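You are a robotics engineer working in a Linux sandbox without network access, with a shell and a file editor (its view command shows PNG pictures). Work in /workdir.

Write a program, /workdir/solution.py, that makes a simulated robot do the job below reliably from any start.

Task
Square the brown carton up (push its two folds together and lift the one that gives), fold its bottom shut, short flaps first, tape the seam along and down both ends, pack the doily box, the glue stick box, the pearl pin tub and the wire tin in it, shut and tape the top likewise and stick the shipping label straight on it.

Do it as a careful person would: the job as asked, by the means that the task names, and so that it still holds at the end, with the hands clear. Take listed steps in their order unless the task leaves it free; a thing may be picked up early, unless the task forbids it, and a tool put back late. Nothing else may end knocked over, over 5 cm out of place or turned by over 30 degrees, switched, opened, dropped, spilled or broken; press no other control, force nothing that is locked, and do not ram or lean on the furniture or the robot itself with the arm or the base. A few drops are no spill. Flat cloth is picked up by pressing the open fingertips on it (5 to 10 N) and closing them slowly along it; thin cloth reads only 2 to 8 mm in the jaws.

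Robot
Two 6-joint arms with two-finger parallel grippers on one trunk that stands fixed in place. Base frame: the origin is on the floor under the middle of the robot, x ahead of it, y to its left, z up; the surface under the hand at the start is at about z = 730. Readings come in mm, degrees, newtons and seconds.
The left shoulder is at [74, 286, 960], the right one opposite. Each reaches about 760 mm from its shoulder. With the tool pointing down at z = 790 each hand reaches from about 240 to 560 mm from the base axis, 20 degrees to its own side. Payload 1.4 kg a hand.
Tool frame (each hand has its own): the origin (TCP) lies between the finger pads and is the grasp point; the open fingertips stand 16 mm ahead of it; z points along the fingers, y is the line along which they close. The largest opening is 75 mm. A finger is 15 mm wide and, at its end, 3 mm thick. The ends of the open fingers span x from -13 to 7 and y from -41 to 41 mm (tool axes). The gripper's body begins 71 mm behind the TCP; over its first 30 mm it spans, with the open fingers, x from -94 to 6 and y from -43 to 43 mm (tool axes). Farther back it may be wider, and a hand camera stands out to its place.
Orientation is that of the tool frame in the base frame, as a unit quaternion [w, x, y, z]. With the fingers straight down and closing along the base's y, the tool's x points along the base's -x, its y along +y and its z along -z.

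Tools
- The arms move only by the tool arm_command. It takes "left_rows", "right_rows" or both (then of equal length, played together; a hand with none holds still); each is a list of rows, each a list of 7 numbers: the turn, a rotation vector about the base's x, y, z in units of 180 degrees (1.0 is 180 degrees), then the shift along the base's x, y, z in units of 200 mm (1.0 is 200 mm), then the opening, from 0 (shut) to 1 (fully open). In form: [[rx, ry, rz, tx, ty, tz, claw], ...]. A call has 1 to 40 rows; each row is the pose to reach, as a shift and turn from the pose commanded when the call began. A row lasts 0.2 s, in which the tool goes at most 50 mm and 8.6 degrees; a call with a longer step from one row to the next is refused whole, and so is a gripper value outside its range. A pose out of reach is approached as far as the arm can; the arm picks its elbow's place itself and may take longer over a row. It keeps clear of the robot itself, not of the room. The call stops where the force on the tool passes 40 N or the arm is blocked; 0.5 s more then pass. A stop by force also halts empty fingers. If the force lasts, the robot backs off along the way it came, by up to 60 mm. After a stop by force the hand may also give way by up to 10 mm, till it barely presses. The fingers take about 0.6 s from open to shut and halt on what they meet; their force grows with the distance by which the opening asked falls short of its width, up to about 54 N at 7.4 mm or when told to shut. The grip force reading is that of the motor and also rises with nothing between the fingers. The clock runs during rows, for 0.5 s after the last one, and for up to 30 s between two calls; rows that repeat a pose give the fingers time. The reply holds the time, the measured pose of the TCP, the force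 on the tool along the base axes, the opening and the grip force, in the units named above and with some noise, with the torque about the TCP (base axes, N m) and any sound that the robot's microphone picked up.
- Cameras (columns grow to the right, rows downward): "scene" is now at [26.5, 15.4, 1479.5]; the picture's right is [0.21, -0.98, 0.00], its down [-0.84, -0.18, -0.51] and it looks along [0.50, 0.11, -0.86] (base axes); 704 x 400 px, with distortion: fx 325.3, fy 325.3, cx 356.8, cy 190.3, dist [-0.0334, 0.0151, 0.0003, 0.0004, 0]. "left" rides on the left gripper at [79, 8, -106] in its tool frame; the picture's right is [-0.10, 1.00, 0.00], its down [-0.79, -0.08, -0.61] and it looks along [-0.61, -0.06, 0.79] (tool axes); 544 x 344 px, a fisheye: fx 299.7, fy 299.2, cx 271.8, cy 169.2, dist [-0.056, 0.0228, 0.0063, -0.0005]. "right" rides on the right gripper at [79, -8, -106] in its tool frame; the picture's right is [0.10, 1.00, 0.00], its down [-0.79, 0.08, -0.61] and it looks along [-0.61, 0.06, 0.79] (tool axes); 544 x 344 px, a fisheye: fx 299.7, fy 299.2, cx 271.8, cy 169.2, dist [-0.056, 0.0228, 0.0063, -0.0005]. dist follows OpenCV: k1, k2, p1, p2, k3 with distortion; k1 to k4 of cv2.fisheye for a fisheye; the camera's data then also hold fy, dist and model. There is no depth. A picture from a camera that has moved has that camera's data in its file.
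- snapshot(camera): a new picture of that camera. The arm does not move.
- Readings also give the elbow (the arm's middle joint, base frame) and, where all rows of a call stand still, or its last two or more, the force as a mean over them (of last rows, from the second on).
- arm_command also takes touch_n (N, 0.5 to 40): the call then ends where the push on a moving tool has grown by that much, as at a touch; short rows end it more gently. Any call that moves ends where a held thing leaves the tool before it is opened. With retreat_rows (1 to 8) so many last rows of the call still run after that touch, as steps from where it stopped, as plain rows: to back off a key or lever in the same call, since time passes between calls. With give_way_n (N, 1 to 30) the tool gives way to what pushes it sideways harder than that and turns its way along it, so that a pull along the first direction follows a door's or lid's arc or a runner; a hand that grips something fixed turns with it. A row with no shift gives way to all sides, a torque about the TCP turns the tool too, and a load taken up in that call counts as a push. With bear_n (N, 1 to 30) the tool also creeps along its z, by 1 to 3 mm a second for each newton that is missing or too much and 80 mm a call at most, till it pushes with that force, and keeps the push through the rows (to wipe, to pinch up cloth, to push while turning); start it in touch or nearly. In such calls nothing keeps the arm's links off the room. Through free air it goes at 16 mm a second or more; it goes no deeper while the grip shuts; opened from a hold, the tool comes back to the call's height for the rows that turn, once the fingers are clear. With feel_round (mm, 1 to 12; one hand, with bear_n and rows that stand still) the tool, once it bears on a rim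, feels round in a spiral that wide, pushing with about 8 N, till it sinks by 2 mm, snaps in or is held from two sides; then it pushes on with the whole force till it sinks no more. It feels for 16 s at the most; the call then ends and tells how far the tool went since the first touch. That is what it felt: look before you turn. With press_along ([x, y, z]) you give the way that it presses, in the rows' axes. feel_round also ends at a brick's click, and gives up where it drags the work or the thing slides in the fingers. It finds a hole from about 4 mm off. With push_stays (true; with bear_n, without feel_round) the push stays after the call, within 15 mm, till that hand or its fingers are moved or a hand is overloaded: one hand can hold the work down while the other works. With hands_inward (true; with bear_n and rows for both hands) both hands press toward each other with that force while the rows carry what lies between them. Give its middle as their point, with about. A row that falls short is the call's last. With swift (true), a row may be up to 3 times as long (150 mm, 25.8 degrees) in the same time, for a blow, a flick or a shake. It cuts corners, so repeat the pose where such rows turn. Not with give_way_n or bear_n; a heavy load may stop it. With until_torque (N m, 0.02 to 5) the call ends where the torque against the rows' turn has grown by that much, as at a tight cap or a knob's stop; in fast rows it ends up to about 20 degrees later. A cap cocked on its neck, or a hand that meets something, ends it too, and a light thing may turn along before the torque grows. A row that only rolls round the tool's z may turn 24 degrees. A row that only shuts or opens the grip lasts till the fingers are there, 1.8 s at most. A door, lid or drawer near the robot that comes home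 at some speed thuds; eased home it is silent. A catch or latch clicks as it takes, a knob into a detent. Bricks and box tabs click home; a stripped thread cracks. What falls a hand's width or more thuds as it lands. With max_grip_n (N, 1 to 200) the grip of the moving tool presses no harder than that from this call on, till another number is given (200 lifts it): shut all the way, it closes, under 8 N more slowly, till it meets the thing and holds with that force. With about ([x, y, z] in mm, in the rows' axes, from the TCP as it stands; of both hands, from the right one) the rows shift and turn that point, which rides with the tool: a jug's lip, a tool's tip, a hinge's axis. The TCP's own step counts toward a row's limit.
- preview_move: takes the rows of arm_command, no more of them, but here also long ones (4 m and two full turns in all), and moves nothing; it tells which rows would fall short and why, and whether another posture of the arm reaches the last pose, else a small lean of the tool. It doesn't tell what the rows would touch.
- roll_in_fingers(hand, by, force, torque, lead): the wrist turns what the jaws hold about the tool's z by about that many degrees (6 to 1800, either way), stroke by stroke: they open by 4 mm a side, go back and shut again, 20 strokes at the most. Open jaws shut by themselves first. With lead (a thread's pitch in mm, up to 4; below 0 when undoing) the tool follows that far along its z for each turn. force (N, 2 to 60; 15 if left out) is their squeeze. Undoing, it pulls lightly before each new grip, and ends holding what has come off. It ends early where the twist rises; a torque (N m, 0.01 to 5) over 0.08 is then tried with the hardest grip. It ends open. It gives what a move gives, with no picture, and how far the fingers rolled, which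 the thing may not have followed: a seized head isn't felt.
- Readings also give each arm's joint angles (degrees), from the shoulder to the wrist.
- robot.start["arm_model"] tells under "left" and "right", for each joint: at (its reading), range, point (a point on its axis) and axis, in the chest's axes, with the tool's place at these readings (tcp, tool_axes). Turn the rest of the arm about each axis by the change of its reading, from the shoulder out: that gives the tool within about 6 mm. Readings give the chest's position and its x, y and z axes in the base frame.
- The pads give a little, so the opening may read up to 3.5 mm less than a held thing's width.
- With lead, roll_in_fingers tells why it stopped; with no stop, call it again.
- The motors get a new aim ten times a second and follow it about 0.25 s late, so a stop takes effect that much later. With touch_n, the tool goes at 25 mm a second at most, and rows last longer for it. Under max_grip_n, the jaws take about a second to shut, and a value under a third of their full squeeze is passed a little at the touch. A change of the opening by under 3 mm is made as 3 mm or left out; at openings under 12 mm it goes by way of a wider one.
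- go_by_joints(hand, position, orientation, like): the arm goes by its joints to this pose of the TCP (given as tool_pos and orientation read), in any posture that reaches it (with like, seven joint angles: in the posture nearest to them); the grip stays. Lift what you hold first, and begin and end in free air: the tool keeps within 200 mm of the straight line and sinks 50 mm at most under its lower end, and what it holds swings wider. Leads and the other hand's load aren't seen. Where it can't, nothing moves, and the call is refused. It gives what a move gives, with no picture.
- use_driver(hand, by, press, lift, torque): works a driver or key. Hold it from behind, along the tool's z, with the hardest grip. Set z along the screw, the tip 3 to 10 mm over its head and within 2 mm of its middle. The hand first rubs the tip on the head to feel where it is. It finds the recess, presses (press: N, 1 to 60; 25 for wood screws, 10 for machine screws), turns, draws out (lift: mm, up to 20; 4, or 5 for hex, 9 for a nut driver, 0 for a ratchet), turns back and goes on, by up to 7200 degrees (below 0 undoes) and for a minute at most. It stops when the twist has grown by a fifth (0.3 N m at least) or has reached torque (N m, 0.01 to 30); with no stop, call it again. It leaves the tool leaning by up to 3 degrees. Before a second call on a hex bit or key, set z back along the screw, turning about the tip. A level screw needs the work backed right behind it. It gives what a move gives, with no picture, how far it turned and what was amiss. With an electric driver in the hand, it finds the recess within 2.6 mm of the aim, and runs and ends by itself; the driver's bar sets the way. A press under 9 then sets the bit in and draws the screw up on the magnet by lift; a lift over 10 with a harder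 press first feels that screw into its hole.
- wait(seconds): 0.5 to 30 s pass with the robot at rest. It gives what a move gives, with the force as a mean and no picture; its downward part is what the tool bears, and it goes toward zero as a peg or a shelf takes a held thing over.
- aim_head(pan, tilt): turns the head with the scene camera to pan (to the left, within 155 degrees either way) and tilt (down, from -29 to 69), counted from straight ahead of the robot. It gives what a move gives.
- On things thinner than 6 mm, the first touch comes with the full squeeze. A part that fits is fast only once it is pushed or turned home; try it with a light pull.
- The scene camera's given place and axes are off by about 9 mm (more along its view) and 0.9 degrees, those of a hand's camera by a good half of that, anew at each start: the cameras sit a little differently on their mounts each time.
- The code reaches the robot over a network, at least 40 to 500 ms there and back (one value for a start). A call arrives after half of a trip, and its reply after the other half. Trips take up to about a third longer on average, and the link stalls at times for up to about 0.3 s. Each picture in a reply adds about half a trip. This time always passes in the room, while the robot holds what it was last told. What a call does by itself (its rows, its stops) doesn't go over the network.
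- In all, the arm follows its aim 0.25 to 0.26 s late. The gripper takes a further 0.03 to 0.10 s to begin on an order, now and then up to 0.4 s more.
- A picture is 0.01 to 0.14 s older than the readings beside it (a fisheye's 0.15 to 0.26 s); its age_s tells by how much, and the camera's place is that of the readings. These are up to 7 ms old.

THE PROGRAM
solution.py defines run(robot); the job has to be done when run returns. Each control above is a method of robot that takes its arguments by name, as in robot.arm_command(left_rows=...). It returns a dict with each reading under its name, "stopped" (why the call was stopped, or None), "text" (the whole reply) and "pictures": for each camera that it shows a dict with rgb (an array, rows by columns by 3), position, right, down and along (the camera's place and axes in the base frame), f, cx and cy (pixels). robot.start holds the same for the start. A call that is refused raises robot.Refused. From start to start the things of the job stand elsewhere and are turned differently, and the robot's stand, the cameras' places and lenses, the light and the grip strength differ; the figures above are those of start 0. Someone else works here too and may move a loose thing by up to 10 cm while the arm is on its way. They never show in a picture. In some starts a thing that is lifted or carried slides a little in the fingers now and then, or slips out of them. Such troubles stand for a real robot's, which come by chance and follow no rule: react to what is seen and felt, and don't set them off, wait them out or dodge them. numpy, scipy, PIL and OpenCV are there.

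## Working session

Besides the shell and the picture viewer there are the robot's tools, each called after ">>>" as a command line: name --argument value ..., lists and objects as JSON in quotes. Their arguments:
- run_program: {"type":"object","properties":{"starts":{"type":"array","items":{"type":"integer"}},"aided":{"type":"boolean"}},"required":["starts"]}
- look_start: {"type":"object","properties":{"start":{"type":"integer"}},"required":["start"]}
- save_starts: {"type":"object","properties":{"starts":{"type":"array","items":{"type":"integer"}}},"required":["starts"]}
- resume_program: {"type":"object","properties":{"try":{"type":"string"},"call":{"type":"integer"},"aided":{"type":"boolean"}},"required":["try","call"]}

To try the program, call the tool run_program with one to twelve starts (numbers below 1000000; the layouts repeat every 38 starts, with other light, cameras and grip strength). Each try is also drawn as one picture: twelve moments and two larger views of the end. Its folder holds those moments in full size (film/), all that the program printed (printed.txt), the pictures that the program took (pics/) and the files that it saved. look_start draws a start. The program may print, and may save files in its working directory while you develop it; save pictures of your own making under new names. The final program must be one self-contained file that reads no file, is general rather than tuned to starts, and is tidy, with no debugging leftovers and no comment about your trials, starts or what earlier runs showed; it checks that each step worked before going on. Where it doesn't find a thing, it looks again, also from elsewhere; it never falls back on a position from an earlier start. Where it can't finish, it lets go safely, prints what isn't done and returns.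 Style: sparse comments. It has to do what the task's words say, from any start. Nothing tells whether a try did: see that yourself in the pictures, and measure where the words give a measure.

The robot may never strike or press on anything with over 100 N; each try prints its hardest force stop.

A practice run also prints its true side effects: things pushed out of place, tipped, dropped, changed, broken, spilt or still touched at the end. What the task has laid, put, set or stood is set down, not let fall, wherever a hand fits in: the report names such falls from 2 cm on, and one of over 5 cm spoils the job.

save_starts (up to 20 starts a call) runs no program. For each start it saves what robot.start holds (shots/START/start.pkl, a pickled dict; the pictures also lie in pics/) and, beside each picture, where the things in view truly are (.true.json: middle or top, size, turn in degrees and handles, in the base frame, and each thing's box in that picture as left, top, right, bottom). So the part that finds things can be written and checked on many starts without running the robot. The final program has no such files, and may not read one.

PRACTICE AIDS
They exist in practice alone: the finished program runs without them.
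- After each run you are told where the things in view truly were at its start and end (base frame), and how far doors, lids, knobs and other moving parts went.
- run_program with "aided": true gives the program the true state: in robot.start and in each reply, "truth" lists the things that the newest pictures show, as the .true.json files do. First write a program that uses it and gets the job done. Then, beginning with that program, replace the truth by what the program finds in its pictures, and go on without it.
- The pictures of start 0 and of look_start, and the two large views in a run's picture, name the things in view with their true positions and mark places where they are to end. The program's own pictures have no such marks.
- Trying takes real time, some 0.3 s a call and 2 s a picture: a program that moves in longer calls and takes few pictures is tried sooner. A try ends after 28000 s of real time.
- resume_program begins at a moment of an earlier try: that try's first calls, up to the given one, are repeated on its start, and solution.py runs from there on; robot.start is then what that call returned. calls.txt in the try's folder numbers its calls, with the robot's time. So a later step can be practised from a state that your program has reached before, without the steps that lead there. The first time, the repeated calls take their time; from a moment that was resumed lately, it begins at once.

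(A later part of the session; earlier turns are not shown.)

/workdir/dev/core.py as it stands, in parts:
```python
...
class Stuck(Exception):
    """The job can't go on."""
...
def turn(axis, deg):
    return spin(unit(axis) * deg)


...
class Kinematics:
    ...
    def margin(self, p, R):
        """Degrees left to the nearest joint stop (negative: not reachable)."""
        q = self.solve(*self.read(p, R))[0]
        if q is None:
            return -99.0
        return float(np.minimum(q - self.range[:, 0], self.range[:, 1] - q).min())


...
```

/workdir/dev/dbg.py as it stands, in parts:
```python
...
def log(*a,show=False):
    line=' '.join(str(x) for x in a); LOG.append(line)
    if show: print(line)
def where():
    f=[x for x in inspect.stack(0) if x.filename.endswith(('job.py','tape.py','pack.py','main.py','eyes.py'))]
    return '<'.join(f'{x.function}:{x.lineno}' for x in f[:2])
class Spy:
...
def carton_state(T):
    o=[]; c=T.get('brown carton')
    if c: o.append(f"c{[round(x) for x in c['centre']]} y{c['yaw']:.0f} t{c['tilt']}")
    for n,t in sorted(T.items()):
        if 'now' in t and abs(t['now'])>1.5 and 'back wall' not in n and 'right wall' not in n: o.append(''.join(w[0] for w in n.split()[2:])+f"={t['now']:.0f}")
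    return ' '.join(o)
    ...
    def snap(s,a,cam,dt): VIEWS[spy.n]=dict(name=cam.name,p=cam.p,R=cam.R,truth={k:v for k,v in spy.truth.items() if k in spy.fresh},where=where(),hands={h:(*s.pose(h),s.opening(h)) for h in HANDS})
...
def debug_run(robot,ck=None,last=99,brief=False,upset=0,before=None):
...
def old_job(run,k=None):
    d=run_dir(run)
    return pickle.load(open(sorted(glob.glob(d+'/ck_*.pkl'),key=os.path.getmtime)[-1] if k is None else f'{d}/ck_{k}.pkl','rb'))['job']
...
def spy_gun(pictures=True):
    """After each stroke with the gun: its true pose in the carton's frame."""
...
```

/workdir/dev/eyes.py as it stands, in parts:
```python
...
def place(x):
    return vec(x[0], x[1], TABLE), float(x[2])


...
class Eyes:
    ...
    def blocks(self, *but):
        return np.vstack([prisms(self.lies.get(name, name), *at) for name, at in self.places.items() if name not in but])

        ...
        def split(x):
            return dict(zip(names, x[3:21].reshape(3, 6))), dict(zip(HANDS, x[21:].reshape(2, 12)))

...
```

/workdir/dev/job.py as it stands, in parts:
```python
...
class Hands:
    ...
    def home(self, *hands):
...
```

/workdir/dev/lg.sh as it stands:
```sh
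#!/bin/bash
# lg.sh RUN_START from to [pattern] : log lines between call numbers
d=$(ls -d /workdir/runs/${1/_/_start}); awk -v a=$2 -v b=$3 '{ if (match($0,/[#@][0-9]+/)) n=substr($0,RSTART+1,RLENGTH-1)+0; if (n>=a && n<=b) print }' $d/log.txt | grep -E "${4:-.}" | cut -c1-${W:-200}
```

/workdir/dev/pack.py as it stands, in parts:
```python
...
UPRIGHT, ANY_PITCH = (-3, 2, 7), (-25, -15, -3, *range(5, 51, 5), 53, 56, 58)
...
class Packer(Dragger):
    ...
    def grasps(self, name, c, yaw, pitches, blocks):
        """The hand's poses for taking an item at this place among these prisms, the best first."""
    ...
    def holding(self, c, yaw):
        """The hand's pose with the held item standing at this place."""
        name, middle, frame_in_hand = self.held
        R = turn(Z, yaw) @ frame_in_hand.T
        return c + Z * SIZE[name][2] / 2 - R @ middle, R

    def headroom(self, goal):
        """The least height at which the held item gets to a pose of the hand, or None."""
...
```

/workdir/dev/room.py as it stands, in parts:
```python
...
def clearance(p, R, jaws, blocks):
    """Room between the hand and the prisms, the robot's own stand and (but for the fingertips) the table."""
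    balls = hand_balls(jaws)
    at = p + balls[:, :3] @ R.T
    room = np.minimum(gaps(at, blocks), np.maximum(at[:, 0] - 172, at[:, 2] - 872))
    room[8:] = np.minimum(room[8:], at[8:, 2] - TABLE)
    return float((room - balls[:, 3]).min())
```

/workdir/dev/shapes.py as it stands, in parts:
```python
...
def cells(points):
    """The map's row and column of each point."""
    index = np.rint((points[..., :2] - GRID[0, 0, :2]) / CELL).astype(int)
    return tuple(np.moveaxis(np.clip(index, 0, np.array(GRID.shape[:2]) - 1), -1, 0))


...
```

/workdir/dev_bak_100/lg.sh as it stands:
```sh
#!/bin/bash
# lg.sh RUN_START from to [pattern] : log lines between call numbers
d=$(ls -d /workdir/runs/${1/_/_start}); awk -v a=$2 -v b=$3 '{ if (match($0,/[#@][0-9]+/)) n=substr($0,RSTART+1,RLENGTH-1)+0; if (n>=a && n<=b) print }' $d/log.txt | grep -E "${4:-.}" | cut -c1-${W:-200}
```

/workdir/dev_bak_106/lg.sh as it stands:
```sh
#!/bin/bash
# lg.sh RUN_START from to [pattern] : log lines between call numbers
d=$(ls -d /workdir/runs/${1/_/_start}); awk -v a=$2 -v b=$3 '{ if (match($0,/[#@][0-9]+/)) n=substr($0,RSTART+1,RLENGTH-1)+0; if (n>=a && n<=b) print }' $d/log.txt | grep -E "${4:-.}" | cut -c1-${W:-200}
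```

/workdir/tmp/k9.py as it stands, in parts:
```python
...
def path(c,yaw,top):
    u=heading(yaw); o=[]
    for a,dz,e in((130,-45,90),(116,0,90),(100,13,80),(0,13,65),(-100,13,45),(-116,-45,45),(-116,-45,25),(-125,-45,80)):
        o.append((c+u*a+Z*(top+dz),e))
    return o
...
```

```bash
cd /workdir; cat > solution.py <<'E'
import sys; sys.path.insert(0,'/workdir/dev')
from dbg import *
def run(robot):
    spy_gun()
    f=Rig.follow
    def g(s,*a,**k):
        r=f(s,*a,**k)
        if where().startswith(('draw','tape:')):
            s.snap('scene'); log('    ',where(),carton_state(s.robot.truth),show=True)
            if where().startswith('tape:180'): raise Stuck('x')
        return r
    g.plain=f.plain; Rig.follow=g
    debug_run(robot,'107_14/5',last=5)
E
grep "solve" runs/107_start14/log.txt runs/107_start0/log.txt runs/107_start3/log.txt| cut -c1-420
```

```text
runs/107_start14/log.txt:@61 solve 0.90 [-21.4  -6.5   0.1   4.5   4.1  -0.7  -1.    0.1  -0.8   2.8  -4.3   5.3  -0.4   0.4   0.5   8.5   2.4   2.2  -0.6   0.5   0.1  -0.2  -0.1   0.2   4.    2.1  -3.7  13.1  -3.7  -2.4  -0.1  -0.7  -0.6
runs/107_start0/log.txt:@61 solve 0.88 [-17.1   1.   -0.6  -1.    1.3   5.5  -1.    0.2   0.   -4.5  -3.4  -3.6  -0.3   0.1   0.1  -1.4  -1.8  -3.4  -0.5   0.3   0.3  -0.7   0.1   0.1   1.5  -0.7   2.    6.5   2.    2.3  -0.5  -0.6  -0.1
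runs/107_start3/log.txt:@61 solve 0.89 [-4.2 -7.1 -0.5  4.1 -0.7 -7.1 -0.2  0.1 -0.1  0.2 -4.7 -0.6 -0.3  0.4  0.3  0.  -3.9 -0.6 -0.7  0.5  0.5 -0.6 -0.   0.5 -1.4 -1.8 -0.8 -0.   4.6  4.9  0.1 -0.7  0.  -1.   0.5 -0.2  3.  -3.7  1.3
```

>>> resume_program --try "107_start14" --call 225 --aided true

```text
start 14: the program ran to its end; ended at 405 s after 40 calls; force stops 0; side effects: kit carton back is still touched; kit tape gun is still touched; picture: runs/108_start14/film.png
truly, at the start (base frame, mm): brown carton middle [391.0, 30.0, 732.0], turned -103.0 degrees; doily box middle [601.0, 160.0, 746.0], turned 122.0 degrees; brown carton inside top [352.0, 39.0, 803.0], turned -103.0 degrees; glue stick box middle [646.0, 314.0, 741.0], turned 145.0 degrees; pearl pin tub middle [481.0, -271.0, 747.0], turned -106.0 degrees; wire tin middle [466.0, -406.0, 743.0], turned 82.0 degrees; shipping label middle [776.0, 184.0, 805.0], turned -132.0 degrees; brown carton back bottom flap middle [279.0, -87.0, 741.0], turned to 0.0 degrees (shut 90.0, open 0.0); brown carton back wall middle [358.0, -106.0, 741.0], turned to 178.0 degrees (shut 90.0, open 0.0); brown carton front bottom flap middle [312.0, 49.0, 732.0], turned to 0.0 degrees (shut 90.0, open 0.0); brown carton back top flap middle [437.0, -125.0, 741.0], turned to 0.0 degrees (shut 90.0, open 0.0); brown carton left bottom flap middle [323.0, 77.0, 738.0], turned to 0.0 degrees (shut 90.0, open 0.0); brown carton left wall middle [398.0, 59.0, 738.0], turned to 2.0 degrees (shut 90.0, open 0.0); teal tape gun middle [216.0, -301.0, 759.0], turned -22.0 degrees; brown carton front top flap middle [470.0, 11.0, 732.0], turned to 0.0 degrees (shut 90.0, open 0.0); brown carton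 left top flap middle [473.0, 41.0, 738.0], turned to 0.0 degrees (shut 90.0, open 0.0)
truly, at the end (base frame, mm): brown carton middle [304.0, -43.0, 847.0], turned -46.0 degrees; doily box middle [561.0, 164.0, 746.0], turned 166.0 degrees; brown carton inside top [356.0, 7.0, 886.0], turned -46.0 degrees; glue stick box middle [576.0, 309.0, 741.0], turned -177.0 degrees; pearl pin tub middle [411.0, -485.0, 747.0], turned 132.0 degrees; wire tin middle [501.0, -485.0, 743.0], turned 88.0 degrees; shipping label middle [776.0, 184.0, 805.0], turned -132.0 degrees; brown carton back bottom flap middle [392.0, 34.0, 916.0], turned to 47.4 degrees (shut 90.0, open 0.0); brown carton back wall middle [411.0, 53.0, 846.0], turned to 92.4 degrees (shut 90.0, open 0.0); teal tape gun middle [439.0, -113.0, 1024.0], turned -71.0 degrees; brown carton right bottom flap middle [405.0, -42.0, 888.0], turned to 89.7 degrees (shut 90.0, open 0.0); brown carton right wall middle [429.0, -68.0, 846.0], turned to 87.6 degrees (shut 90.0, open 0.0); brown carton front bottom flap middle [325.0, -24.0, 914.0], turned to 52.3 degrees (shut 90.0, open 0.0); brown carton left bottom flap middle [311.0, 51.0, 889.0], turned to 88.5 degrees (shut 90.0, open 0.0); brown carton back top flap middle [412.0, 53.0, 765.0], turned to -0.8 degrees (shut 90.0, open 0.0); brown carton left wall middle [287.0, 78.0, 847.0], turned to 87.6 degrees (shut 90.0, open 0.0)
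truly, parts that move: brown carton back bottom flap turns from 90 (shut) to 0 (open) degrees: 0 at the start, -1.4 to 90.3 on the way, 47.4 at the end; brown carton back wall turns from 90 (shut) to 0 (open) degrees: 178 at the start, 45 to 178 on the way, 92.4 at the end; brown carton front bottom flap turns from 90 (shut) to 0 (open) degrees: 0 at the start, 0 to 90.4 on the way, 52.3 at the end; brown carton back top flap turns from 90 (shut) to 0 (open) degrees: 0 at the start, -0.8 to 5.8 on the way, -0.8 at the end; brown carton left bottom flap turns from 90 (shut) to 0 (open) degrees: 0 at the start, -5.5 to 97.3 on the way, 88.5 at the end; brown carton left wall turns from 90 (shut) to 0 (open) degrees: 2 at the start, 2 to 135 on the way, 87.6 at the end; brown carton front top flap turns from 90 (shut) to 0 (open) degrees: 0 at the start, -3.5 to 2.2 on the way, 0.3 at the end; brown carton left top flap turns from 90 (shut) to 0 (open) degrees: 0 at the start, 0 to 0 on the way, 0 at the end
== 5 taping the bottom call 225 t0 | c[371, -112, 846] y-49 t90 bbf=52 fbf=52 lbf=89 lw=87 rbf=90
  g#236 tape:168<tape_seam:187 true [  67.3 -198.    79.5] tilt -100 side -64 | est [200.4 -46.2   4.8] tilt -90 | F[-1.2  0.6 -4.9] 
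     tape:168<tape_seam:187 c[371, -112, 846] y-49 t90 bbf=52 fbf=52 lbf=89 lw=87 rbf=90
     tape:169<tape_seam:187 c[371, -112, 846] y-49 t90 bbf=52 fbf=52 lbf=89 lw=87 rbf=90
     tape:171<tape_seam:187 c[371, -112, 846] y-49 t90 bbf=52 fbf=52 lbf=89 lw=87 rbf=90
     tape:172<tape_seam:187 c[371, -112, 846] y-49 t90 bbf=82 fbf=90 lbf=90 lw=87 rbf=90
  g#251 tape:174<tape_seam:187 true [155.4  -2.4 -56.2] tilt -9 side -1 | est [147.6   2.5 -55.7] tilt -10 | F[ 1.7  0.3 -2.9] 
     tape:174<tape_seam:187 c[372, -112, 846] y-49 t90 bbf=83 fbf=90 lbf=90 lw=87 rbf=90
  g#254 draw:165<tape:175 true [116.8  -3.6 -57.1] tilt -10 side -1 | est [100.8  -0.7 -54.2] tilt -12 | F[ 8.3 -0.6 -3.1] 
     draw:165<tape:175 c[372, -112, 846] y-49 t90 bbf=83 fbf=90 lbf=90 lw=87 rbf=90
  g#257 draw:165<tape:176 true [109.7  -7.   17.1] tilt 9 side -1 | est [99.3 -0.5 17.4] tilt 8 | F[ 2.2  2.  -1.8] rip
     draw:165<tape:176 c[367, -106, 846] y-48 t90 bbf=82 fbf=90 lbf=90 lw=87 rbf=90
  g#260 draw:165<tape:177 true [116.3 -10.5 -11.1] tilt 17 side 4 | est [101.3 -20.5 -10.3] tilt 16 | F[ 4.4  1.7 -3.3] 
     draw:165<tape:177 c[329, -75, 846] y-52 t90 bbf=80 fbf=90 lbf=90 lw=87 rbf=90
     tape:179<tape_seam:187 c[305, -42, 846] y-46 t90 bbf=46 fbf=52 lbf=88 lw=88 rbf=90
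     tape:180<tape_seam:187 c[304, -43, 847] y-46 t90 bbf=47 fbf=52 lbf=88 lw=88 rbf=90
!! #265 Stuck x tape:180<tape_seam:187
STUCK in 5 taping the bottom c[304, -43, 847] y-46 t90 bbf=47 fbf=52 lbf=88 lw=88 rbf=90
```

```bash
cd /workdir/dev; W=200 ./lg.sh 107_3 236 275 | grep -v "locate.*worth 0.[89]" | head -50; W=200 ./lg.sh 107_3 116 182 '^@|!!|~|fold|\?'
```

```text
  #236 take:58<relocate:125  L [751.2 356.9 776.2] F[-6.1 -0.6  1.1] o39.2   
@236 spot None 0.8s
  #237 set_down:108<relocate:127  L [747.3 364.1 766.7] F[-0.8  0.3  0.5] o39.2   
  #238 set_down:109<relocate:127 {'touch_n': 6} L [747.7 362.7 764.9] F[-7.   0.6  0. ] o39.2  stopped in row 3 (left hand): touch [line] 
  #239 set_down:110<relocate:127 {'max_grip_n': 200} L [748.  363.4 765.7] F[-3.  -0.4  1.1] o62.2   
  #240 set_down:113<relocate:127  L [747.7 364.4 882.5] F[-3.3  0.1 -0.3] o62.2   
  #241 home:76<relocate:128  L [294.9 391.2 999.8] F[ 1.  -0.6  1.5] o62.2   
  #243 take:42<relocate:125  L [757.4 342.1 803.6] F[ 2.1  0.2 -1.3] o74.2   
  #244 view:37<confirm:114 {'seconds': 0.5} L [755.9 342.  799.5] F[ 1.5 -0.3 -0.3] o74.2 R [ 263.7 -450.5 1004.2] F[-0.5 -0.8  0.1] o23.8   
@245 confirm glue stick box  err [2.  7.9] 1.3
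  #246 take:47<relocate:125 {'touch_n': 12} L [755.2 350.  764.5] F[-0.7 -1.4  3.5] o61.8   
  #247 take:48<relocate:125 {'touch_n': 12} L [754.6 355.4 764.9] F[ 5.9 -0.7  7.8] o61.8   
!! #247 Upset the hand met something over the glue stick box take:50<relocate:125
  #248 withdraw:25<attempt:17 {'seconds': 1.5} L [754.4 355.4 764.4] F[ 3.5 -1.5  7.6] o61.8 R [ 263.7 -450.5 1004.2] F[-0.3 -0.1 -0.5] o23.8   
  #249 withdraw:36<attempt:17 {'max_grip_n': 200} L [764.8 340.5 768.2] F[-7.3  0.6 17.5] o73.4 R [ 262.3 -452.2 1003.7] F[ 0.  -1.6  1.5] o36.0   
  #250 withdraw:37<attempt:17  L [751.4 327.3 804.7] F[ 4.1  0.9 -1.2] o73.4 R [ 262.3 -452.1 1003.7] F[ 0.2 -0.3  1.1] o36.0   
  #251 home:76<withdraw:39  L [296.1 390.6 999.2] F[0.  0.  0.6] o73.4   
@252 locate upturned tape gun worth 0.18 [ 435.5 -436.4  -90. ] err [  36.5 -134.4] -63.0 0.1s
@252 parking ((array([ 413. , -317.2,  730. ]), 64), (array([-60., -17.,   1.]), array([[-0.9,  0. ,  0.4],
       [ 0. ,  1. ,  0. ],
       [-0.4,  0. , -0.9]]))) 0.8s
  #255 take:42<relocate:125  L [566.4  98.6 805.9] F[-0.7 -0.2  0.4] o73.4   
  #256 view:37<confirm:114 {'seconds': 0.5} L [566.4  98.7 806. ] F[-0.5  0.3 -0.4] o73.4 R [ 262.2 -452.  1003.6] F[ 0.5 -1.4  0.6] o36.0   
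@257 confirm doily box  err [-1.5  2.8] 0.2
  #258 take:47<relocate:125 {'touch_n': 12} L [559.1 104.4 761.1] F[ 0.8 -0.4  0.2] o73.4   
  #259 take:48<relocate:125 {'touch_n': 12} L [550.4 113.1 757. ] F[ 5.1 -2.5 -1.2] o73.4   
  #260 take:51<relocate:125 {'max_grip_n': 7} L [550.8 112.3 757.4] F[ 0.2  0.5 -1.3] o53.4   
  #261 take:52<relocate:125 {'max_grip_n': 18} L [550.8 112.3 757.3] F[ 0.8 -0.4  0.1] o53.0   
  #262 take:58<relocate:125  L [565.2  96.  781.4] F[ 4.8 -1.9 -1.2] o53.0   
@262 spot (array([508., 144., 730.]), -19.202819875973848, 25) 0.2s
  #263 set_down:108<relocate:127  L [547.8 114.7 772.7] F[ 1.3 -0.6  0. ] o53.0   
  #264 set_down:109<relocate:127 {'touch_n': 6} L [550.  114.2 756.7] F[ 2.2 -1.5  2.1] o52.9  stopped in row 5 (left hand): touch [line] 
  #265 set_down:110<relocate:127 {'max_grip_n': 200} L [548.3 114.3 755.2] F[1.6 0.  0.1] o74.9   
  #266 set_down:113<relocate:127  L [547.1 115.6 875.1] F[-3.7  1.6 -0.3] o74.9   
  #267 home:76<relocate:128  L [294.9 390.1 998. ] F[2.2 1.  1.5] o74.9   
  #269 take:42<relocate:125  L [758.4 342.8 803.1] F[-1.2 -0.8  0.3] o74.9   
  #270 view:37<confirm:114 {'seconds': 0.5} L [758.1 342.7 802.4] F[ 0.8 -0.6  0.3] o74.9 R [ 262.2 -452.  1003.6] F[0.9 0.5 0.4] o36.0   
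@271 confirm glue stick box  err [2.9 8.4] 0.9
  #272 take:47<relocate:125 {'touch_n': 12} L [756.5 350.8 764.8] F[ 0.5 -0.4  3.1] o62.0   
  #273 take:48<relocate:125 {'touch_n': 12} L [755.6 354.8 764.5] F[ 3.7 -0.4  8. ] o62.0   
!! #273 Upset the hand met something over the glue stick box take:50<relocate:125
  #274 withdraw:25<attempt:17 {'seconds': 1.5} L [755.5 354.8 764.3] F[ 3.  -1.3  8.5] o62.0 R [ 262.2 -452.  1003.5] F[ 0.1 -0.6  0. ] o36.0   
  #275 withdraw:36<attempt:17 {'max_grip_n': 200} L [765.1 339.9 768.2] F[-8.2  1.  19.5] o74.4 R [ 261.1 -453.2 1002.3] F[ 1.6 -0.6  0.6] o48.0   
@116 expect [-0.8 -0.4 -1.1] c[346, -95, 846] y-45 t90 lw=79
  #119 fold:239<shut:259  L [330.9  23.4 933.6] F[-2.8  4.1 -1.9] o2.6 R [ 486.7 -127.9  952. ] F[ 6.  -1.1  4.7] o69.6   
  ~ fold right False 28 -5 [-1.5  2.1  0.5] [ 6.  -1.1  4.7]
  #120 fold:239<shut:259  L [330.4  23.6 933.6] F[ 0.1 -0.6  2.6] o2.6 R [ 480.4 -122.3  942.6] F[ 2.2 -0.5  5.2] o69.8   
  ~ fold right False 45 -5 [-2.   2.3  0.5] [ 2.2 -0.5  5.2]
  #121 fold:239<shut:259  L [329.6  24.1 933.4] F[ 1.1 -1.7  3. ] o2.6 R [ 471.6 -113.3  891.3] F[-1.   0.9  4.3] o70.0   
  ~ fold right False 110 -5 [-2.8  2.8  0.3] [-1.   0.9  4.3]
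  #130 fold:239<shut:274  L [369.2  51.9 935.6] F[-5.6  5.   0.5] o60.6 R [ 402.  -137.8  941. ] F[ 1.5 -3.5  0.6] o2.6   
  ~ fold left False 28 6 [-1.4  0.8 -0.5] [-5.6  5.   0.5]
  #131 fold:239<shut:274  L [379.3  41.  930. ] F[-6.7  6.3  2.5] o60.6 R [ 402.3 -139.2  941. ] F[-1. -4.  0.] o2.6   
  ~ fold left False 45 14 [-1.1 -0.6 -0.5] [-6.7  6.3  2.5]
  #132 fold:239<shut:274  L [391.   28.9 916.9] F[-4.5  5.4  4.8] o60.5 R [ 403.7 -141.6  941.2] F[-1.1 -2.7  0.2] o2.6   {'left hand out of reach, approached as far as the arm can': 'row 4 (row 4: th
!! #132 Upset out of reach fold:239<shut:274
@137 carton [429.2 -73.5] -44.1 skew 84.1 [ 1.2  2.8 -5.   4. ] agree 0.77 err [4.1 5.3] 0.9 -3.1 | c[372, -127, 846] y-45 t90 lbf=39 lw=87 rbf=91 0.2s
@139 expect [-1.3 -0.9  0.6] c[372, -127, 846] y-45 t90 lbf=39 lw=87 rbf=91
@146 carton [413.8 -60. ] -40.4 skew 83.9 [ 2.5  2.8 -2.   4. ] agree 0.67 err [2.1 5.2] 0.6 -3.3 | c[362, -117, 846] y-41 t90 lbf=39 lw=87 rbf=91 0.1s
@148 expect [-0.2 -0.9 -0.1] c[362, -117, 846] y-41 t90 lbf=39 lw=87 rbf=91
  #151 fold:239<shut:259  L [362.7 -17.6 934.1] F[-0.3  0.9 -0.3] o2.6 R [ 483.4 -130.5  946.4] F[1.5 0.1 0.2] o69.6   
  ~ fold right False 28 -42 [ 14.4 -17.7   2.2] [1.5 0.1 0.2]
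  #152 fold:239<shut:259  L [359.5 -13.6 933.1] F[ 1.9 -2.1  0.4] o2.6 R [ 510.1 -153.5  935.9] F[ 4.3  0.4 -0.3] o69.6   
  ~ fold right False 45 -31 [ 11.2 -13.7   1.2] [ 4.3  0.4 -0.3]
  #153 fold:239<shut:259  L [352.9  -5.1 931.9] F[ 0.  -0.1  1.2] o2.6 R [ 487.4 -130.3  887.9] F[-0.3  0.2  2.3] o69.6   
  ~ fold right False 110 -30 [ 4.5 -5.3 -0. ] [-0.3  0.2  2.3]
  #162 fold:239<shut:274  L [393.6  22.3 937.3] F[-3.1  3.5  0.7] o61.4 R [ 411.6 -147.5  941.2] F[-1.1 -3.3  0.3] o2.6   
  ~ fold left False 28 -27 [-4.8  1.3 -0.4] [-3.1  3.5  0.7]
  #163 fold:239<shut:274  L [386.6  26.8 932.9] F[-2.5  3.3  1.4] o61.6 R [ 412.2 -147.9  941.2] F[-1.9 -1.3  0.2] o2.6   
  ~ fold left False 45 -28 [-4.2  0.9 -0.5] [-2.5  3.3  1.4]
  #164 fold:239<shut:274  L [404.1  10.5 901.6] F[-1.3  2.5 10.2] o61.4 R [ 413.6 -150.8  941.5] F[-1.5 -0.9 -0.6] o2.6   
  ~ fold left False 92 -26 [-2.8 -1.9 -0.3] [-1.3  2.5 10.2]
  #169 fold:239<shut:287  L [401.5   4.6 901. ] F[-0.9  8.9  8.4] o61.8 R [314.4 -85.4 929.1] F[-6.3 -6.5  1.9] o71.2   
  ~ fold right True 28 -4 [-2.7 -5.9 -0.5] [-6.3 -6.5  1.9]
  #170 fold:239<shut:287  L [402.4   5.4 900.9] F[ 2.1  3.6 11.7] o61.8 R [320.5 -77.  922.1] F[-4.3 -5.   4.6] o71.5   
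  ~ fold right True 45 -4 [-1.9 -5.1 -0.5] [-4.3 -5.   4.6]
  #171 fold:239<shut:287  L [405.9   8.4 901.2] F[0.3 1.  9.6] o61.8 R [330.4 -62.1 885.8] F[-3.2 -2.9  9.1] o72.0   
  ~ fold right True 90 -1 [ 1.6 -2.  -0.3] [-3.2 -2.9  9.1]
  ~ far 6.825489712202938
  #174 fold:239<shut:300  L [415.2   4.1 946.6] F[6.6 3.6 3. ] o0.0 R [331.6 -60.  884.7] F[-6.2 -7.1 12.6] o72.2   
  ~ fold left True 28 -5 [ 1.8 -0.2  0.9] [6.6 3.6 3. ]
  #175 fold:239<shut:300  L [409.9  -2.2 938. ] F[4.2 3.9 6.3] o0.0 R [331.6 -60.3 884.3] F[-5.2 -3.8 12.5] o72.5   
  ~ fold left True 45 -6 [ 1.8 -0.4  0.5] [4.2 3.9 6.3]
  #176 fold:239<shut:300  L [402.   -9.9 905.8] F[-5.3  5.2 19.9] o0.0 R [330.3 -60.2 883.6] F[ 1.1  0.1 11.4] o72.7   
  ~ fold left True 90 -2 [ 0.5 -0.4 -0.2] [-5.3  5.2 19.9]
@181 carton [428.3 -67.1] -38.9 skew 84.0 [90.  90.  48.5 57.8] agree 0.77 err [2.6 4.3] 1.1 -3.2 | c[377, -124, 846] y-40 t90 bbf=50 btf=2 fbf=53 lbf=89 lw=87 rbf=95 0.1s
@182 locate tape gun worth 0.51 [ 214.6 -313.6   -3. ] err [ -0.4 -12.6] 21.0 0.2s
@182 locate upturned tape gun worth 0.12 [ 397.6 -528.5  125. ] err [ 182.6 -227.5] -31.0 0.1s
@182 drag_plan ('right', array([[-1.,  0.,  0.],
```

View /workdir/runs/107_start3/film.png

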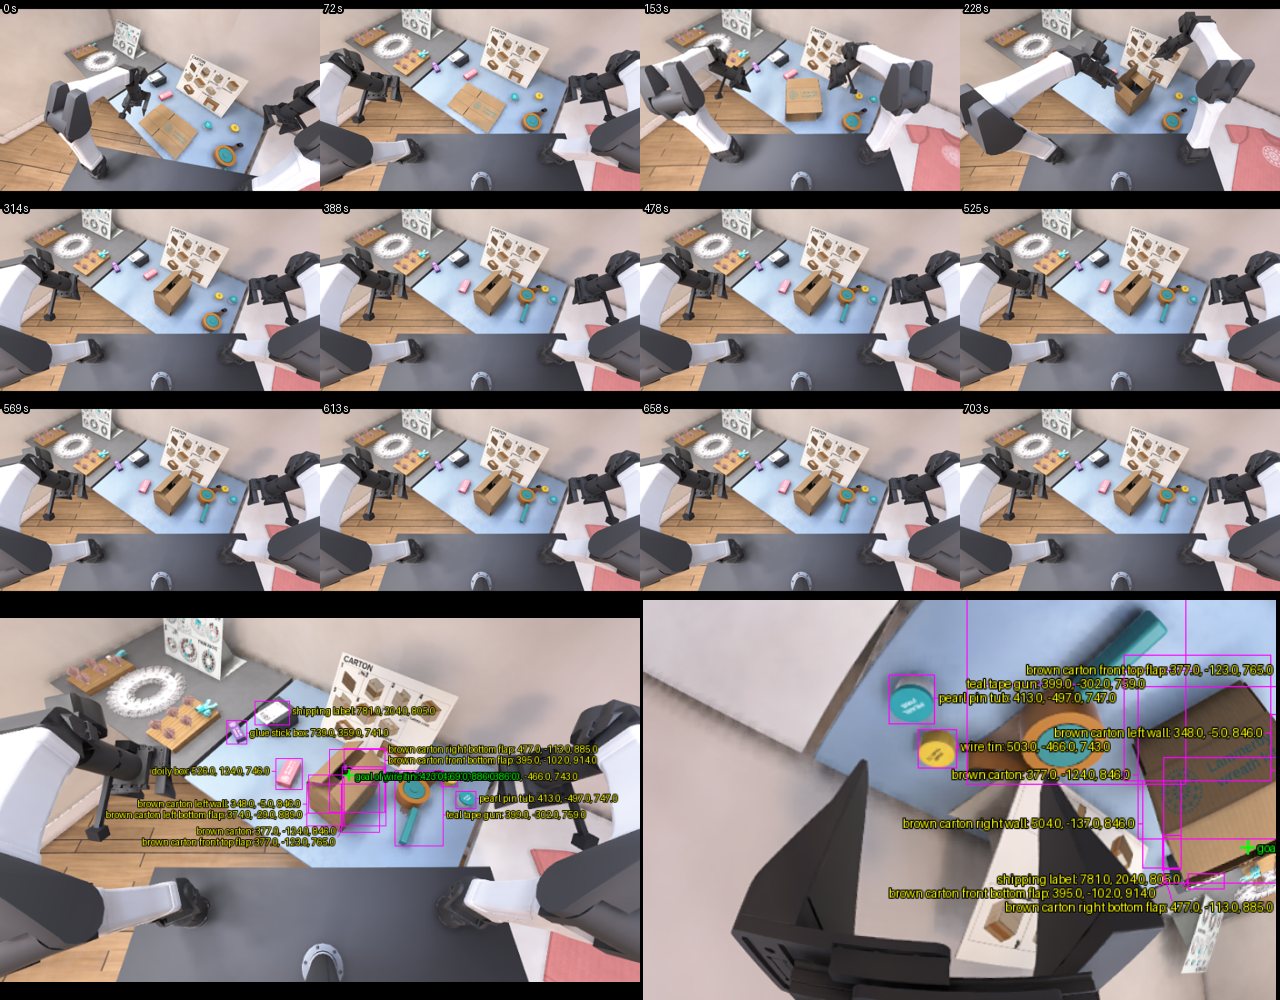

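```bash
cd /workdir/dev; W=200 ./lg.sh 107_3 226 237 | grep -v "locate.*worth 0.[89]"; cat > ../tmp/t_far.py <<'E'
import sys; sys.path.insert(0,'/workdir/dev')
from dbg import *
job=old_job('107_3',4); e=job.eyes; rig=job.rig; kin=rig.kin['left']
print({k:(v[0][:2],round(v[1])) for k,v in e.places.items()})
print(kin.error)
for at in ((723,380,31),(741,367,32)):
    e.places[GLUE]=place(at)
    for p,R in job.grasps(GLUE,*e.places[GLUE],ANY_PITCH,e.blocks(GLUE)):
        print(at,p,'pitch',round(math.degrees(math.acos(-R[2,2]))),[round(kin.margin(p+Z*u,R)) for u in (0,25,50,75)],round(clearance(p,R,62,e.blocks(GLUE))))
e.places[GLUE]=place((723,380,31))
p,R=job.grasps(GLUE,*e.places[GLUE],ANY_PITCH,e.blocks(GLUE))[0]
seen=e.places[GLUE][0]
job.held=GLUE,R.T@(seen+Z*11-p)*[1,0,1],R.T@turn(Z,31); rig.aim['left']=p+Z*25,R
for c,yaw in (((600,300),0),((560,280),0),((520,250),-10),((620,330),15)):
    goal=job.holding(vec(*c,730),yaw); print(c,round(kin.margin(*goal)),round(clearance(*goal,62,e.blocks(GLUE))),job.headroom(goal),e.bare[cells(vec(*c,730))])
E
python3 ../tmp/t_far.py
```

```text
  #226 set_down:113<relocate:127  L [526.  123.1 873.9] F[ 0.5 -0.5 -1.5] o74.8   
  #227 home:76<relocate:128  L [294.8 390.4 997.5] F[ 0.  -0.3  0.2] o74.8   
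  #229 take:42<relocate:125  L [741.7 361.4 798.2] F[0.3 0.3 0.2] o74.8   
  #230 view:37<confirm:114 {'seconds': 0.5} L [741.2 361.2 797.1] F[-1.6 -0.5  1.3] o74.8 R [ 263.7 -450.5 1004.2] F[ 0.1  0.1 -0.5] o23.8   
@231 confirm glue stick box  err [3.9 8.6] 0.7
  #232 take:47<relocate:125 {'touch_n': 12} L [744.7 368.9 765. ] F[ 3.1 -0.5  2.7] o62.0   
  #233 take:48<relocate:125 {'touch_n': 12} L [737.  374.4 755.4] F[ 6.5 -0.8  4.5] o62.0   
  #234 take:51<relocate:125 {'max_grip_n': 7} L [736.3 373.8 754.2] F[ 2.8 -1.1  5.3] o39.6   
  #235 take:52<relocate:125 {'max_grip_n': 18} L [736.7 373.6 754.3] F[1.7 0.2 4.8] o39.2   
  #236 take:58<relocate:125  L [751.2 356.9 776.2] F[-6.1 -0.6  1.1] o39.2   
@236 spot None 0.8s
  #237 set_down:108<relocate:127  L [747.3 364.1 766.7] F[-0.8  0.3  0.5] o39.2   
{'tape gun': (array([ 212.8, -312.2]), -4), 'shipping label': (array([783.4, 209. ]), -135), 'poster': (array([ 635.3, -150.1]), -34), 'doily box': (array([643. ,  90.2]), 131), 'glue stick box': (array([726.2, 384.9]), -148), 'pearl pin tub': (array([ 414.7, -495.2]), 0), 'wire tin': (array([ 446.3, -406.2]), 0), 'carton': (array([428.3, -67.1]), -39)}
[-0.6 -0.   0.5 -1.4 -1.8 -0.8 -0.   4.6  4.9  0.1 -0.7  0. ]
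(723, 380, 31) [721.3 379.  753. ] pitch 53 [23, 23, 23, 21] 15
(723, 380, 31) [721.3 379.  753. ] pitch 50 [15, 15, 14, 11] 22
(723, 380, 31) [721.3 379.  755. ] pitch 56 [29, 30, 30, 29] 9
(723, 380, 31) [721.3 379.  757. ] pitch 58 [33, 33, 33, 32] 6
(723, 380, 31) [709.3 371.8 753. ] pitch 45 [10, 10, 7, 1] 32
(741, 367, 32) [739.3 365.9 755. ] pitch 56 [11, 12, 12, 10] 9
(741, 367, 32) [739.3 365.9 757. ] pitch 58 [17, 18, 18, 17] 6
(741, 367, 32) [735.1 363.3 753. ] pitch 53 [5, 6, 5, 1] 15
(600, 300) 60 15 25 True
(560, 280) 53 15 25 True
(520, 250) 47 15 25 True
(620, 330) 65 15 25 True
```

```bash
cd /workdir/runs; python3 - <<'E'
import re,glob,numpy as np
for d in ['107_start3','107_start0','107_start1','107_start15','107_start16','107_start14','101_start8','101_start9']:
    o={'L':[],'R':[]}
    for l in open(d+'/log.txt'):
        if re.search(r'#\d+ home:7\d',l):
            n=re.search(r'#(\d+)',l)[1]
            for h,v in re.findall(r'([LR]) \[([^\]]+)\] F',l): o[h].append((n,np.array(v.split(),float)))
    for h in 'LR':
        a=o[h]; ref=a[0][1]
        print(d[4:],h,' '.join(f"{n}:{(p-ref)[0]:.0f},{(p-ref)[1]:.0f},{(p-ref)[2]:.0f}" for n,p in a[::max(1,len(a)//9)]+a[-1:]))
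E
grep -h "out of reach" */log.txt | grep -o "'row.*" | sed 's/[0-9.]\+/N/g' | sort | uniq -c | sort -rn | head; grep -ho "stopped in row.*" */log.txt | sed 's/[0-9.]\+/N/g' | cut -c1-170 | sort | uniq -c | sort -rn | head
```

```text
start3 L 1:0,0,0 100:-2,-6,-2 136:15,-16,-5 180:14,-21,-8 241:14,-19,-1 267:14,-20,-3 293:16,-20,-2 319:15,-19,-3 345:15,-20,-3 371:15,-19,-3 397:15,-20,-2 407:15,-20,-3
start3 R 1:0,0,0 77:-3,-9,3 84:-5,-8,3 100:-5,-8,2 136:-5,-9,2 145:-6,-7,2 180:-7,-10,0 197:-7,-11,3 211:-5,-10,3 277:-5,-10,3 355:-5,-10,3 407:-5,-11,4 407:-5,-11,4
start0 L 1:0,0,0 71:3,0,2 87:2,-1,4 99:6,0,2 134:3,3,4 150:2,1,3 240:3,-1,3 253:2,1,3 264:3,0,4 284:3,-1,4 304:5,-1,2 351:3,-2,4 385:1,2,7 440:2,3,-2 489:4,1,5 489:4,1,5
start0 R 1:0,0,0 87:-3,4,-3 163:-3,-1,-8 189:3,2,-3 244:1,5,-5 323:-5,4,-1 351:-2,5,-6 434:-1,3,-5 459:-1,4,-4 489:-2,7,-3
start1 L 1:0,0,0 77:-3,-4,-2 84:-8,-5,1 102:-5,-7,2 114:-2,-6,1 149:-2,-8,2 248:-4,-3,1 261:-4,-6,4 272:3,-4,-0 292:0,-9,2 312:-2,-7,-2 361:-3,-8,-1 396:-2,-4,1 449:-3,-4,2 499:-4,-5,-0 499:-4,-5,-0
start1 R 1:0,0,0 102:-5,3,3 166:-5,5,0 194:-3,5,3 252:-6,4,4 332:-6,6,10 361:0,3,4 443:-1,0,-3 467:-0,1,-3 499:4,0,-4
start15 L 1:0,0,0 85:2,-2,3 92:-1,-2,2 114:-4,-4,0 128:-4,-3,2 163:-3,-6,1 186:-3,-3,1 292:-4,-2,0 305:-3,-3,-1 316:-2,-0,2 336:-2,-4,3 355:-2,-2,2 403:-2,-5,3 412:-3,-1,4 447:-1,-5,3 496:-2,-1,2 546:-2,-4,1 546:-2,-4,1
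start15 R 1:0,0,0 114:0,-1,-3 200:2,-1,-5 236:-2,-3,-3 296:-1,-3,-3 375:-2,-3,-3 403:-3,-2,-4 447:-2,3,-5 500:0,1,-3 546:-2,1,-2 546:-2,1,-2
start16 L 1:0,0,0 71:-3,-2,5 87:-4,-4,2 101:-3,-4,4 137:-2,-4,2 153:-2,-2,2 261:-3,-1,1 274:-1,-4,2 285:-1,-4,3 305:-1,-4,2 324:-2,-3,2 372:-2,-2,3 407:3,-5,5 459:2,-6,6 508:3,-6,5 508:3,-6,5
start16 R 1:0,0,0 87:-1,-9,-1 167:-3,-7,1 195:-4,-8,1 255:-2,-8,2 274:-4,-6,1 363:-6,-4,2 407:-6,-9,-4 463:-4,-11,-3 508:-3,-8,-4 508:-3,-8,-4
start14 L 1:0,0,0 84:8,-0,9 100:6,-3,8 113:7,-2,6 150:20,-6,0 197:21,-6,7 211:19,-6,8 211:19,-6,8
start14 R 1:0,0,0 77:-6,-15,-2 84:-3,-15,0 100:-8,-13,1 150:-8,-16,-4 167:-8,-19,3 181:-9,-18,0 224:-9,-18,1 280:-9,-16,-1 280:-9,-16,-1
start8 L 1:0,0,0 84:7,2,4 113:8,1,4 242:10,-6,2 266:14,-10,6 295:14,-7,3 330:12,-3,2 388:13,-4,4 431:11,-4,4 538:11,-5,3 538:11,-5,3
start8 R 1:0,0,0 100:1,-6,-6 166:-0,-5,-4 192:0,-3,-4 246:-0,-2,-4 339:3,-4,-2 379:1,-5,-4 397:3,-6,-3 481:0,-3,-3 506:3,-2,-2 538:3,-4,-2
start9 L 1:0,0,0 77:-3,-7,2 91:-3,-6,3 98:-2,-8,3 114:-5,-8,2 127:-2,-9,1 163:4,-11,5 232:-2,-9,5 245:-0,-13,6 256:-2,-10,0 276:-2,-10,2 295:-2,-13,3 342:-1,-12,2 376:2,-11,2 432:1,-11,4 479:2,-11,4 479:2,-11,4
start9 R 1:0,0,0 98:2,-3,-4 114:3,-2,-5 163:4,-1,-3 179:3,-2,-4 226:3,-1,-3 236:0,-2,-2 245:4,-2,-4 314:2,-2,-5 333:1,-2,-3 342:5,-1,-6 376:2,-3,-3 426:4,-2,-2 436:4,-2,-3 451:6,-4,-5 479:4,-4,-2 479:4,-4,-2
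     14 'row N (row N: joint N at its end (N is at the shoulder); short by N mm and N degrees)'}
      2 'row N (row N: the arm is stretched; short by N mm and N degrees)'}
      1 'row N (row N: the arm would meet the other arm; short by N mm and N degrees)'}
    150 stopped in row N (left hand): touch [line] 
     87 stopped in row N (right hand): touch [line] 
     24 stopped in row N (right hand): the held thing left the tool; the commanded pose is now the measured one 
      7 stopped in row N (right hand): touch [line] {'stops so far': 'N, the hardest at N N'}
      7 stopped in row N (left hand): touch [line] {'stops so far': 'N, the hardest at N N'}
      3 stopped in row N (left hand): the held thing left the tool; the commanded pose is now the measured one 
      2 stopped in row N (right hand): the held thing left the tool; the commanded pose is now the measured one tape:N<tape_seam:N
      2 stopped in row N (left hand): the held thing left the tool; the commanded pose is now the measured one stow:N<pack:N
      2 stopped in row N (left hand): the force on the tool passed its limit at N N (the readings are from after the stop); the commanded pose is now the measured one {'stops so 
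      2 stopped in row N (left hand): the force on the tool passed its limit at N N (the readings are from after the  square_up:N<square:N
```

```bash
cd /workdir/dev; W=250 ./lg.sh 107_14 139 149 '#'; echo; W=250 ./lg.sh 107_14 62 77 '#'; cat > ../solution.py <<'E'
import sys; sys.path.insert(0,'/workdir/dev')
from dbg import *
def run(robot):
    rig=Rig(robot)
    Hands(rig,None).home()
    def show(tag,r): print(tag,r.get('time'),r['left_tool_pos'],r['right_tool_pos'],r.get('stopped'))
    show('home',rig.state); print('order',rig.order['left'][0],rig.order['right'][0])
    r=robot.preview_move(left_rows=[[0,0,0,0,0,0,1]]); print({k:v for k,v in r.items() if k not in('truth',)})
    r=robot.preview_move(left_rows=[[0,0,0,5,0,0,1]]); print(r['text'])
    for h in HANDS:
        p,R=rig.order[h]; x,y,z,w=Rot.from_matrix(R).as_quat()
        r=robot.go_by_joints(hand=h,position=list(map(float,p)),orientation=[w,x,y,z],like=rig.state[h+'_joint angles']); show('joints',r); print(r['text'][:600])
        r=robot.preview_move(left_rows=[[0,0,0,5,0,0,1]]); print(r['text'])
    r=robot.arm_command(left_rows=[[0,0,0,0,0,0,1]]*3,right_rows=[[0,0,0,0,0,0,1]]*3); show('still',r)
E
```

```text
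  #139 fold:239<shut:287  L [394.4  -1.  908. ] F[-0.7  5.   4.1] o61.0 R [304.8 -61.2 930.6] F[-2.6 -4.   5.8] o72.6   
  #140 fold:239<shut:287  L [397.7   2.4 907.2] F[-0.2  0.8  5.1] o60.8 R [316.7 -46.5 891.7] F[ 0.2 -2.1  8.7] o73.0   
  #141 shut:288<shut_flaps:144  R [317.4 -43.7 889.8] F[-2.2 -3.1 13. ] o72.4   
  #142 shut:297<shut_flaps:144  L [403.1   7.2 908.6] F[2.2 0.3 3.1] o60.6  stopped in row 1 (right hand): the held thing left the tool; the commanded pose is now the measured one 
  #143 shut:297<shut_flaps:144  L [433.3  56.9 970.5] F[ 0.6 -0.3  1.3] o0.0   
  #144 fold:239<shut:300  L [385.6  14.1 963.2] F[6.1 4.5 3.3] o0.0 R [322.1 -37.9 895.9] F[-6.  -5.7  6.9] o72.4   
  #145 fold:239<shut:300  L [384.7  13.8 954.8] F[4.1 3.9 4.3] o0.0 R [322.  -37.5 895.9] F[-3.6 -3.9  5.6] o72.4   
  #146 fold:239<shut:300  L [377.5   3.4 926.4] F[-0.7  0.9  4. ] o0.0 R [322.  -37.1 901.3] F[-0.8 -1.8  2.1] o72.0  stopped in row 4 (right hand): the held thing left the tool; the commanded pose is now the measured one 
  #147 fold:239<shut:300  L [383.5  -2.1 917.3] F[-8.4  8.6 24.6] o0.0 R [322.7 -48.3 889.4] F[ 1.5  0.9 11. ] o72.4   
  #148 shut:301<shut_flaps:144 {'seconds': 2} L [383.7  -2.  917.3] F[-8.3  6.6 22.4] o0.0 R [322.9 -48.1 889.2] F[ 1.  -0.7 12.2] o72.6   
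  #149 shut:302<shut_flaps:144  L [ 430.3   35.2 1034.9] F[-0.2 -0.1  0. ] o0.0 R [ 276.2  -92.8 1007.6] F[0.9 1.  0. ] o71.6   

  #66 take:42<relocate:125  R [ 481.3 -267.9  807.1] F[-0.5  0.6  1.2] o75.0   
  #67 view:37<confirm:114 {'seconds': 0.5} L [ 282.7  409.8 1001.2] F[-0.4  0.2  0.2] o75.0 R [ 481.1 -268.   806.5] F[-0.7  0.8  0.7] o75.0   
  #69 take:47<relocate:125 {'touch_n': 12} R [ 481.3 -267.8  762. ] F[ 0.6 -0.8  0.7] o75.0   
  #70 take:51<relocate:125 {'max_grip_n': 7} R [ 481.1 -268.2  761.7] F[-0.2 -0.5  2.1] o51.1   
  #71 take:52<relocate:125 {'max_grip_n': 18} R [ 481.1 -268.   761.7] F[-0.6 -0.7  1.5] o50.7   
  #72 take:58<relocate:125  R [ 479.6 -267.7  784.3] F[ 1.8 -0.2 -0.7] o50.7   
  #73 set_down:108<relocate:127  R [ 408.8 -494.4  774.5] F[ 2.3 -1.3 -0.9] o50.7   
  #74 set_down:109<relocate:127 {'touch_n': 6} R [ 408.9 -494.4  759.3] F[-0.6 -1.4  1.6] o50.7  stopped in row 5 (right hand): touch [line] 
  #75 set_down:110<relocate:127 {'max_grip_n': 200} R [ 408.6 -493.9  758.9] F[ 1.  -0.8  0.6] o73.7   
  #76 set_down:113<relocate:127  R [ 409.1 -494.3  878.2] F[-0.5  1.3 -1.2] o73.7   
  #77 home:76<relocate:128  R [ 265.4 -454.6  998.7] F[ 1.6 -0.4  0.5] o73.7   
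```

>>> run_program --starts '[14]' --aided true

```text
start 14: the program ran to its end; ended at 6 s after 8 calls; force stops 0; side effects: none; picture: runs/109_start14/film.png
truly, at the start (base frame, mm): brown carton middle [391.0, 30.0, 732.0], turned -103.0 degrees; doily box middle [601.0, 160.0, 746.0], turned 122.0 degrees; brown carton inside top [352.0, 39.0, 803.0], turned -103.0 degrees; glue stick box middle [646.0, 314.0, 741.0], turned 145.0 degrees; pearl pin tub middle [481.0, -271.0, 747.0], turned -106.0 degrees; wire tin middle [466.0, -406.0, 743.0], turned 82.0 degrees; shipping label middle [776.0, 184.0, 805.0], turned -132.0 degrees; brown carton back bottom flap middle [279.0, -87.0, 741.0], turned to 0.0 degrees (shut 90.0, open 0.0); brown carton back wall middle [358.0, -106.0, 741.0], turned to 178.0 degrees (shut 90.0, open 0.0); brown carton front bottom flap middle [312.0, 49.0, 732.0], turned to 0.0 degrees (shut 90.0, open 0.0); brown carton back top flap middle [437.0, -125.0, 741.0], turned to 0.0 degrees (shut 90.0, open 0.0); brown carton left bottom flap middle [323.0, 77.0, 738.0], turned to 0.0 degrees (shut 90.0, open 0.0); brown carton left wall middle [398.0, 59.0, 738.0], turned to 2.0 degrees (shut 90.0, open 0.0); teal tape gun middle [216.0, -301.0, 759.0], turned -22.0 degrees; brown carton front top flap middle [470.0, 11.0, 732.0], turned to 0.0 degrees (shut 90.0, open 0.0); brown carton left top flap middle [473.0, 41.0, 738.0], turned to 0.0 degrees (shut 90.0, open 0.0)
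truly, at the end (base frame, mm): brown carton middle [391.0, 30.0, 732.0], turned -103.0 degrees; doily box middle [601.0, 160.0, 746.0], turned 122.0 degrees; brown carton inside top [352.0, 39.0, 803.0], turned -103.0 degrees; glue stick box middle [646.0, 314.0, 741.0], turned 145.0 degrees; pearl pin tub middle [481.0, -271.0, 747.0], turned -106.0 degrees; wire tin middle [466.0, -406.0, 743.0], turned 82.0 degrees; shipping label middle [776.0, 184.0, 805.0], turned -132.0 degrees; teal tape gun middle [216.0, -301.0, 759.0], turned -22.0 degrees; brown carton right wall middle [351.0, -135.0, 734.0], turned to 2.0 degrees (shut 90.0, open 0.0); brown carton right bottom flap middle [276.0, -117.0, 734.0], turned to -0.0 degrees (shut 90.0, open 0.0); brown carton right top flap middle [427.0, -153.0, 734.0], turned to -0.0 degrees (shut 90.0, open 0.0); brown carton left bottom flap middle [323.0, 77.0, 738.0], turned to 0.0 degrees (shut 90.0, open 0.0); brown carton back wall middle [358.0, -106.0, 741.0], turned to 178.0 degrees (shut 90.0, open 0.0); brown carton back bottom flap middle [279.0, -87.0, 741.0], turned to 0.0 degrees (shut 90.0, open 0.0); brown carton back top flap middle [437.0, -125.0, 741.0], turned to 0.0 degrees (shut 90.0, open 0.0); brown carton front bottom flap middle [312.0, 49.0, 732.0], turned to 0.0 degrees (shut 90.0, open 0.0)
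truly, parts that move: brown carton back bottom flap turns from 90 (shut) to 0 (open) degrees: 0 at the start, 0 to 0 on the way, 0 at the end; brown carton back wall turns from 90 (shut) to 0 (open) degrees: 178 at the start, 178 to 178 on the way, 178 at the end; brown carton front bottom flap turns from 90 (shut) to 0 (open) degrees: 0 at the start, 0 to 0 on the way, 0 at the end; brown carton back top flap turns from 90 (shut) to 0 (open) degrees: 0 at the start, 0 to 0 on the way, 0 at the end; brown carton left bottom flap turns from 90 (shut) to 0 (open) degrees: 0 at the start, 0 to 0 on the way, 0 at the end; brown carton left wall turns from 90 (shut) to 0 (open) degrees: 2 at the start, 2 to 2 on the way, 2 at the end; brown carton front top flap turns from 90 (shut) to 0 (open) degrees: 0 at the start, 0 to 0 on the way, 0 at the end; brown carton left top flap turns from 90 (shut) to 0 (open) degrees: 0 at the start, 0 to 0 on the way, 0 at the end
home 2.8 [279.4, 410.9, 1000.7] [271.2, -439.8, 1001.3] None
order [ 280.5  410.2 1001.4] [ 270.4 -440.3 1001.4]
{'stopped': None, 'text': 'every row is in reach', 'every row is in reach': '', 'pictures': {}}
left hand would fall short: row 1 (row 1: joint 4 at its end (1 is at the shoulder); short by 765.0 mm and 0.0 degrees; no clear posture reaches the last pose from here)
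joints 3.6 [280.3, 411.1, 1001.6] [271.2, -439.9, 1001.4] None
time: 3.6
left_tool_pos: [280.3, 411.1, 1001.6]
left_orientation: [0.131, 0.001, 0.991, 0.003]
left_ft_force: [0.1, -0.3, 1.0]
left_moment: [-0.01, 0.05, 0.0]
left_opening: 75.0
left_finger_force: 0.0
left_joint angles: [-26.6, -9.4, 0.0, 107.5, 68.2, 83.6, -25.9]
left_elbow: [39.0, 290.0, 1220.0]
right_tool_pos: [271.2, -439.9, 1001.4]
right_orientation: [0.131, 0.002, 0.991, -0.003]
right_ft_force: [-1.2, 0.5, -0.7]
right_moment: [-0.01, 0.0, 0.01]
right_opening: 75.0
right_finger_force: 0.1
right_joint angles: [-33.4, -7.7, 0.0, 106.0, 68.8, 82.1, -32.3]
right_elbow: [47.0, -291.0, 1222.0]

left hand would fall short: row 1 (row 1: joint 4 at its end (1 is at the shoulder); short by 765.0 mm and 0.0 degrees; no clear posture reaches the last pose from here)
joints 4.4 [280.3, 411.0, 1001.6] [270.5, -440.8, 1001.3] None
time: 4.4
left_tool_pos: [280.3, 411.0, 1001.6]
left_orientation: [0.131, 0.001, 0.991, 0.003]
left_ft_force: [-0.3, -0.9, -0.1]
left_moment: [0.05, -0.02, -0.03]
left_opening: 75.0
left_finger_force: 0.0
left_joint angles: [-26.6, -9.4, 0.0, 107.5, 68.2, 83.6, -25.9]
left_elbow: [39.0, 290.0, 1220.0]
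right_tool_pos: [270.5, -440.8, 1001.3]
right_orientation: [0.131, 0.003, 0.991, -0.003]
right_ft_force: [0.8, 0.1, -0.3]
right_moment: [-0.01, -0.02, -0.03]
right_opening: 75.0
right_finger_force: 0.0
right_joint angles: [-33.7, -7.8, 0.0, 106.1, 68.8, 82.0, -32.4]
right_elbow: [47.0, -291.0, 12
left hand would fall short: row 1 (row 1: joint 4 at its end (1 is at the shoulder); short by 765.0 mm and 0.0 degrees; no clear posture reaches the last pose from here)
still 5.6 [280.3, 411.0, 1001.5] [270.5, -441.2, 1001.3] None
```

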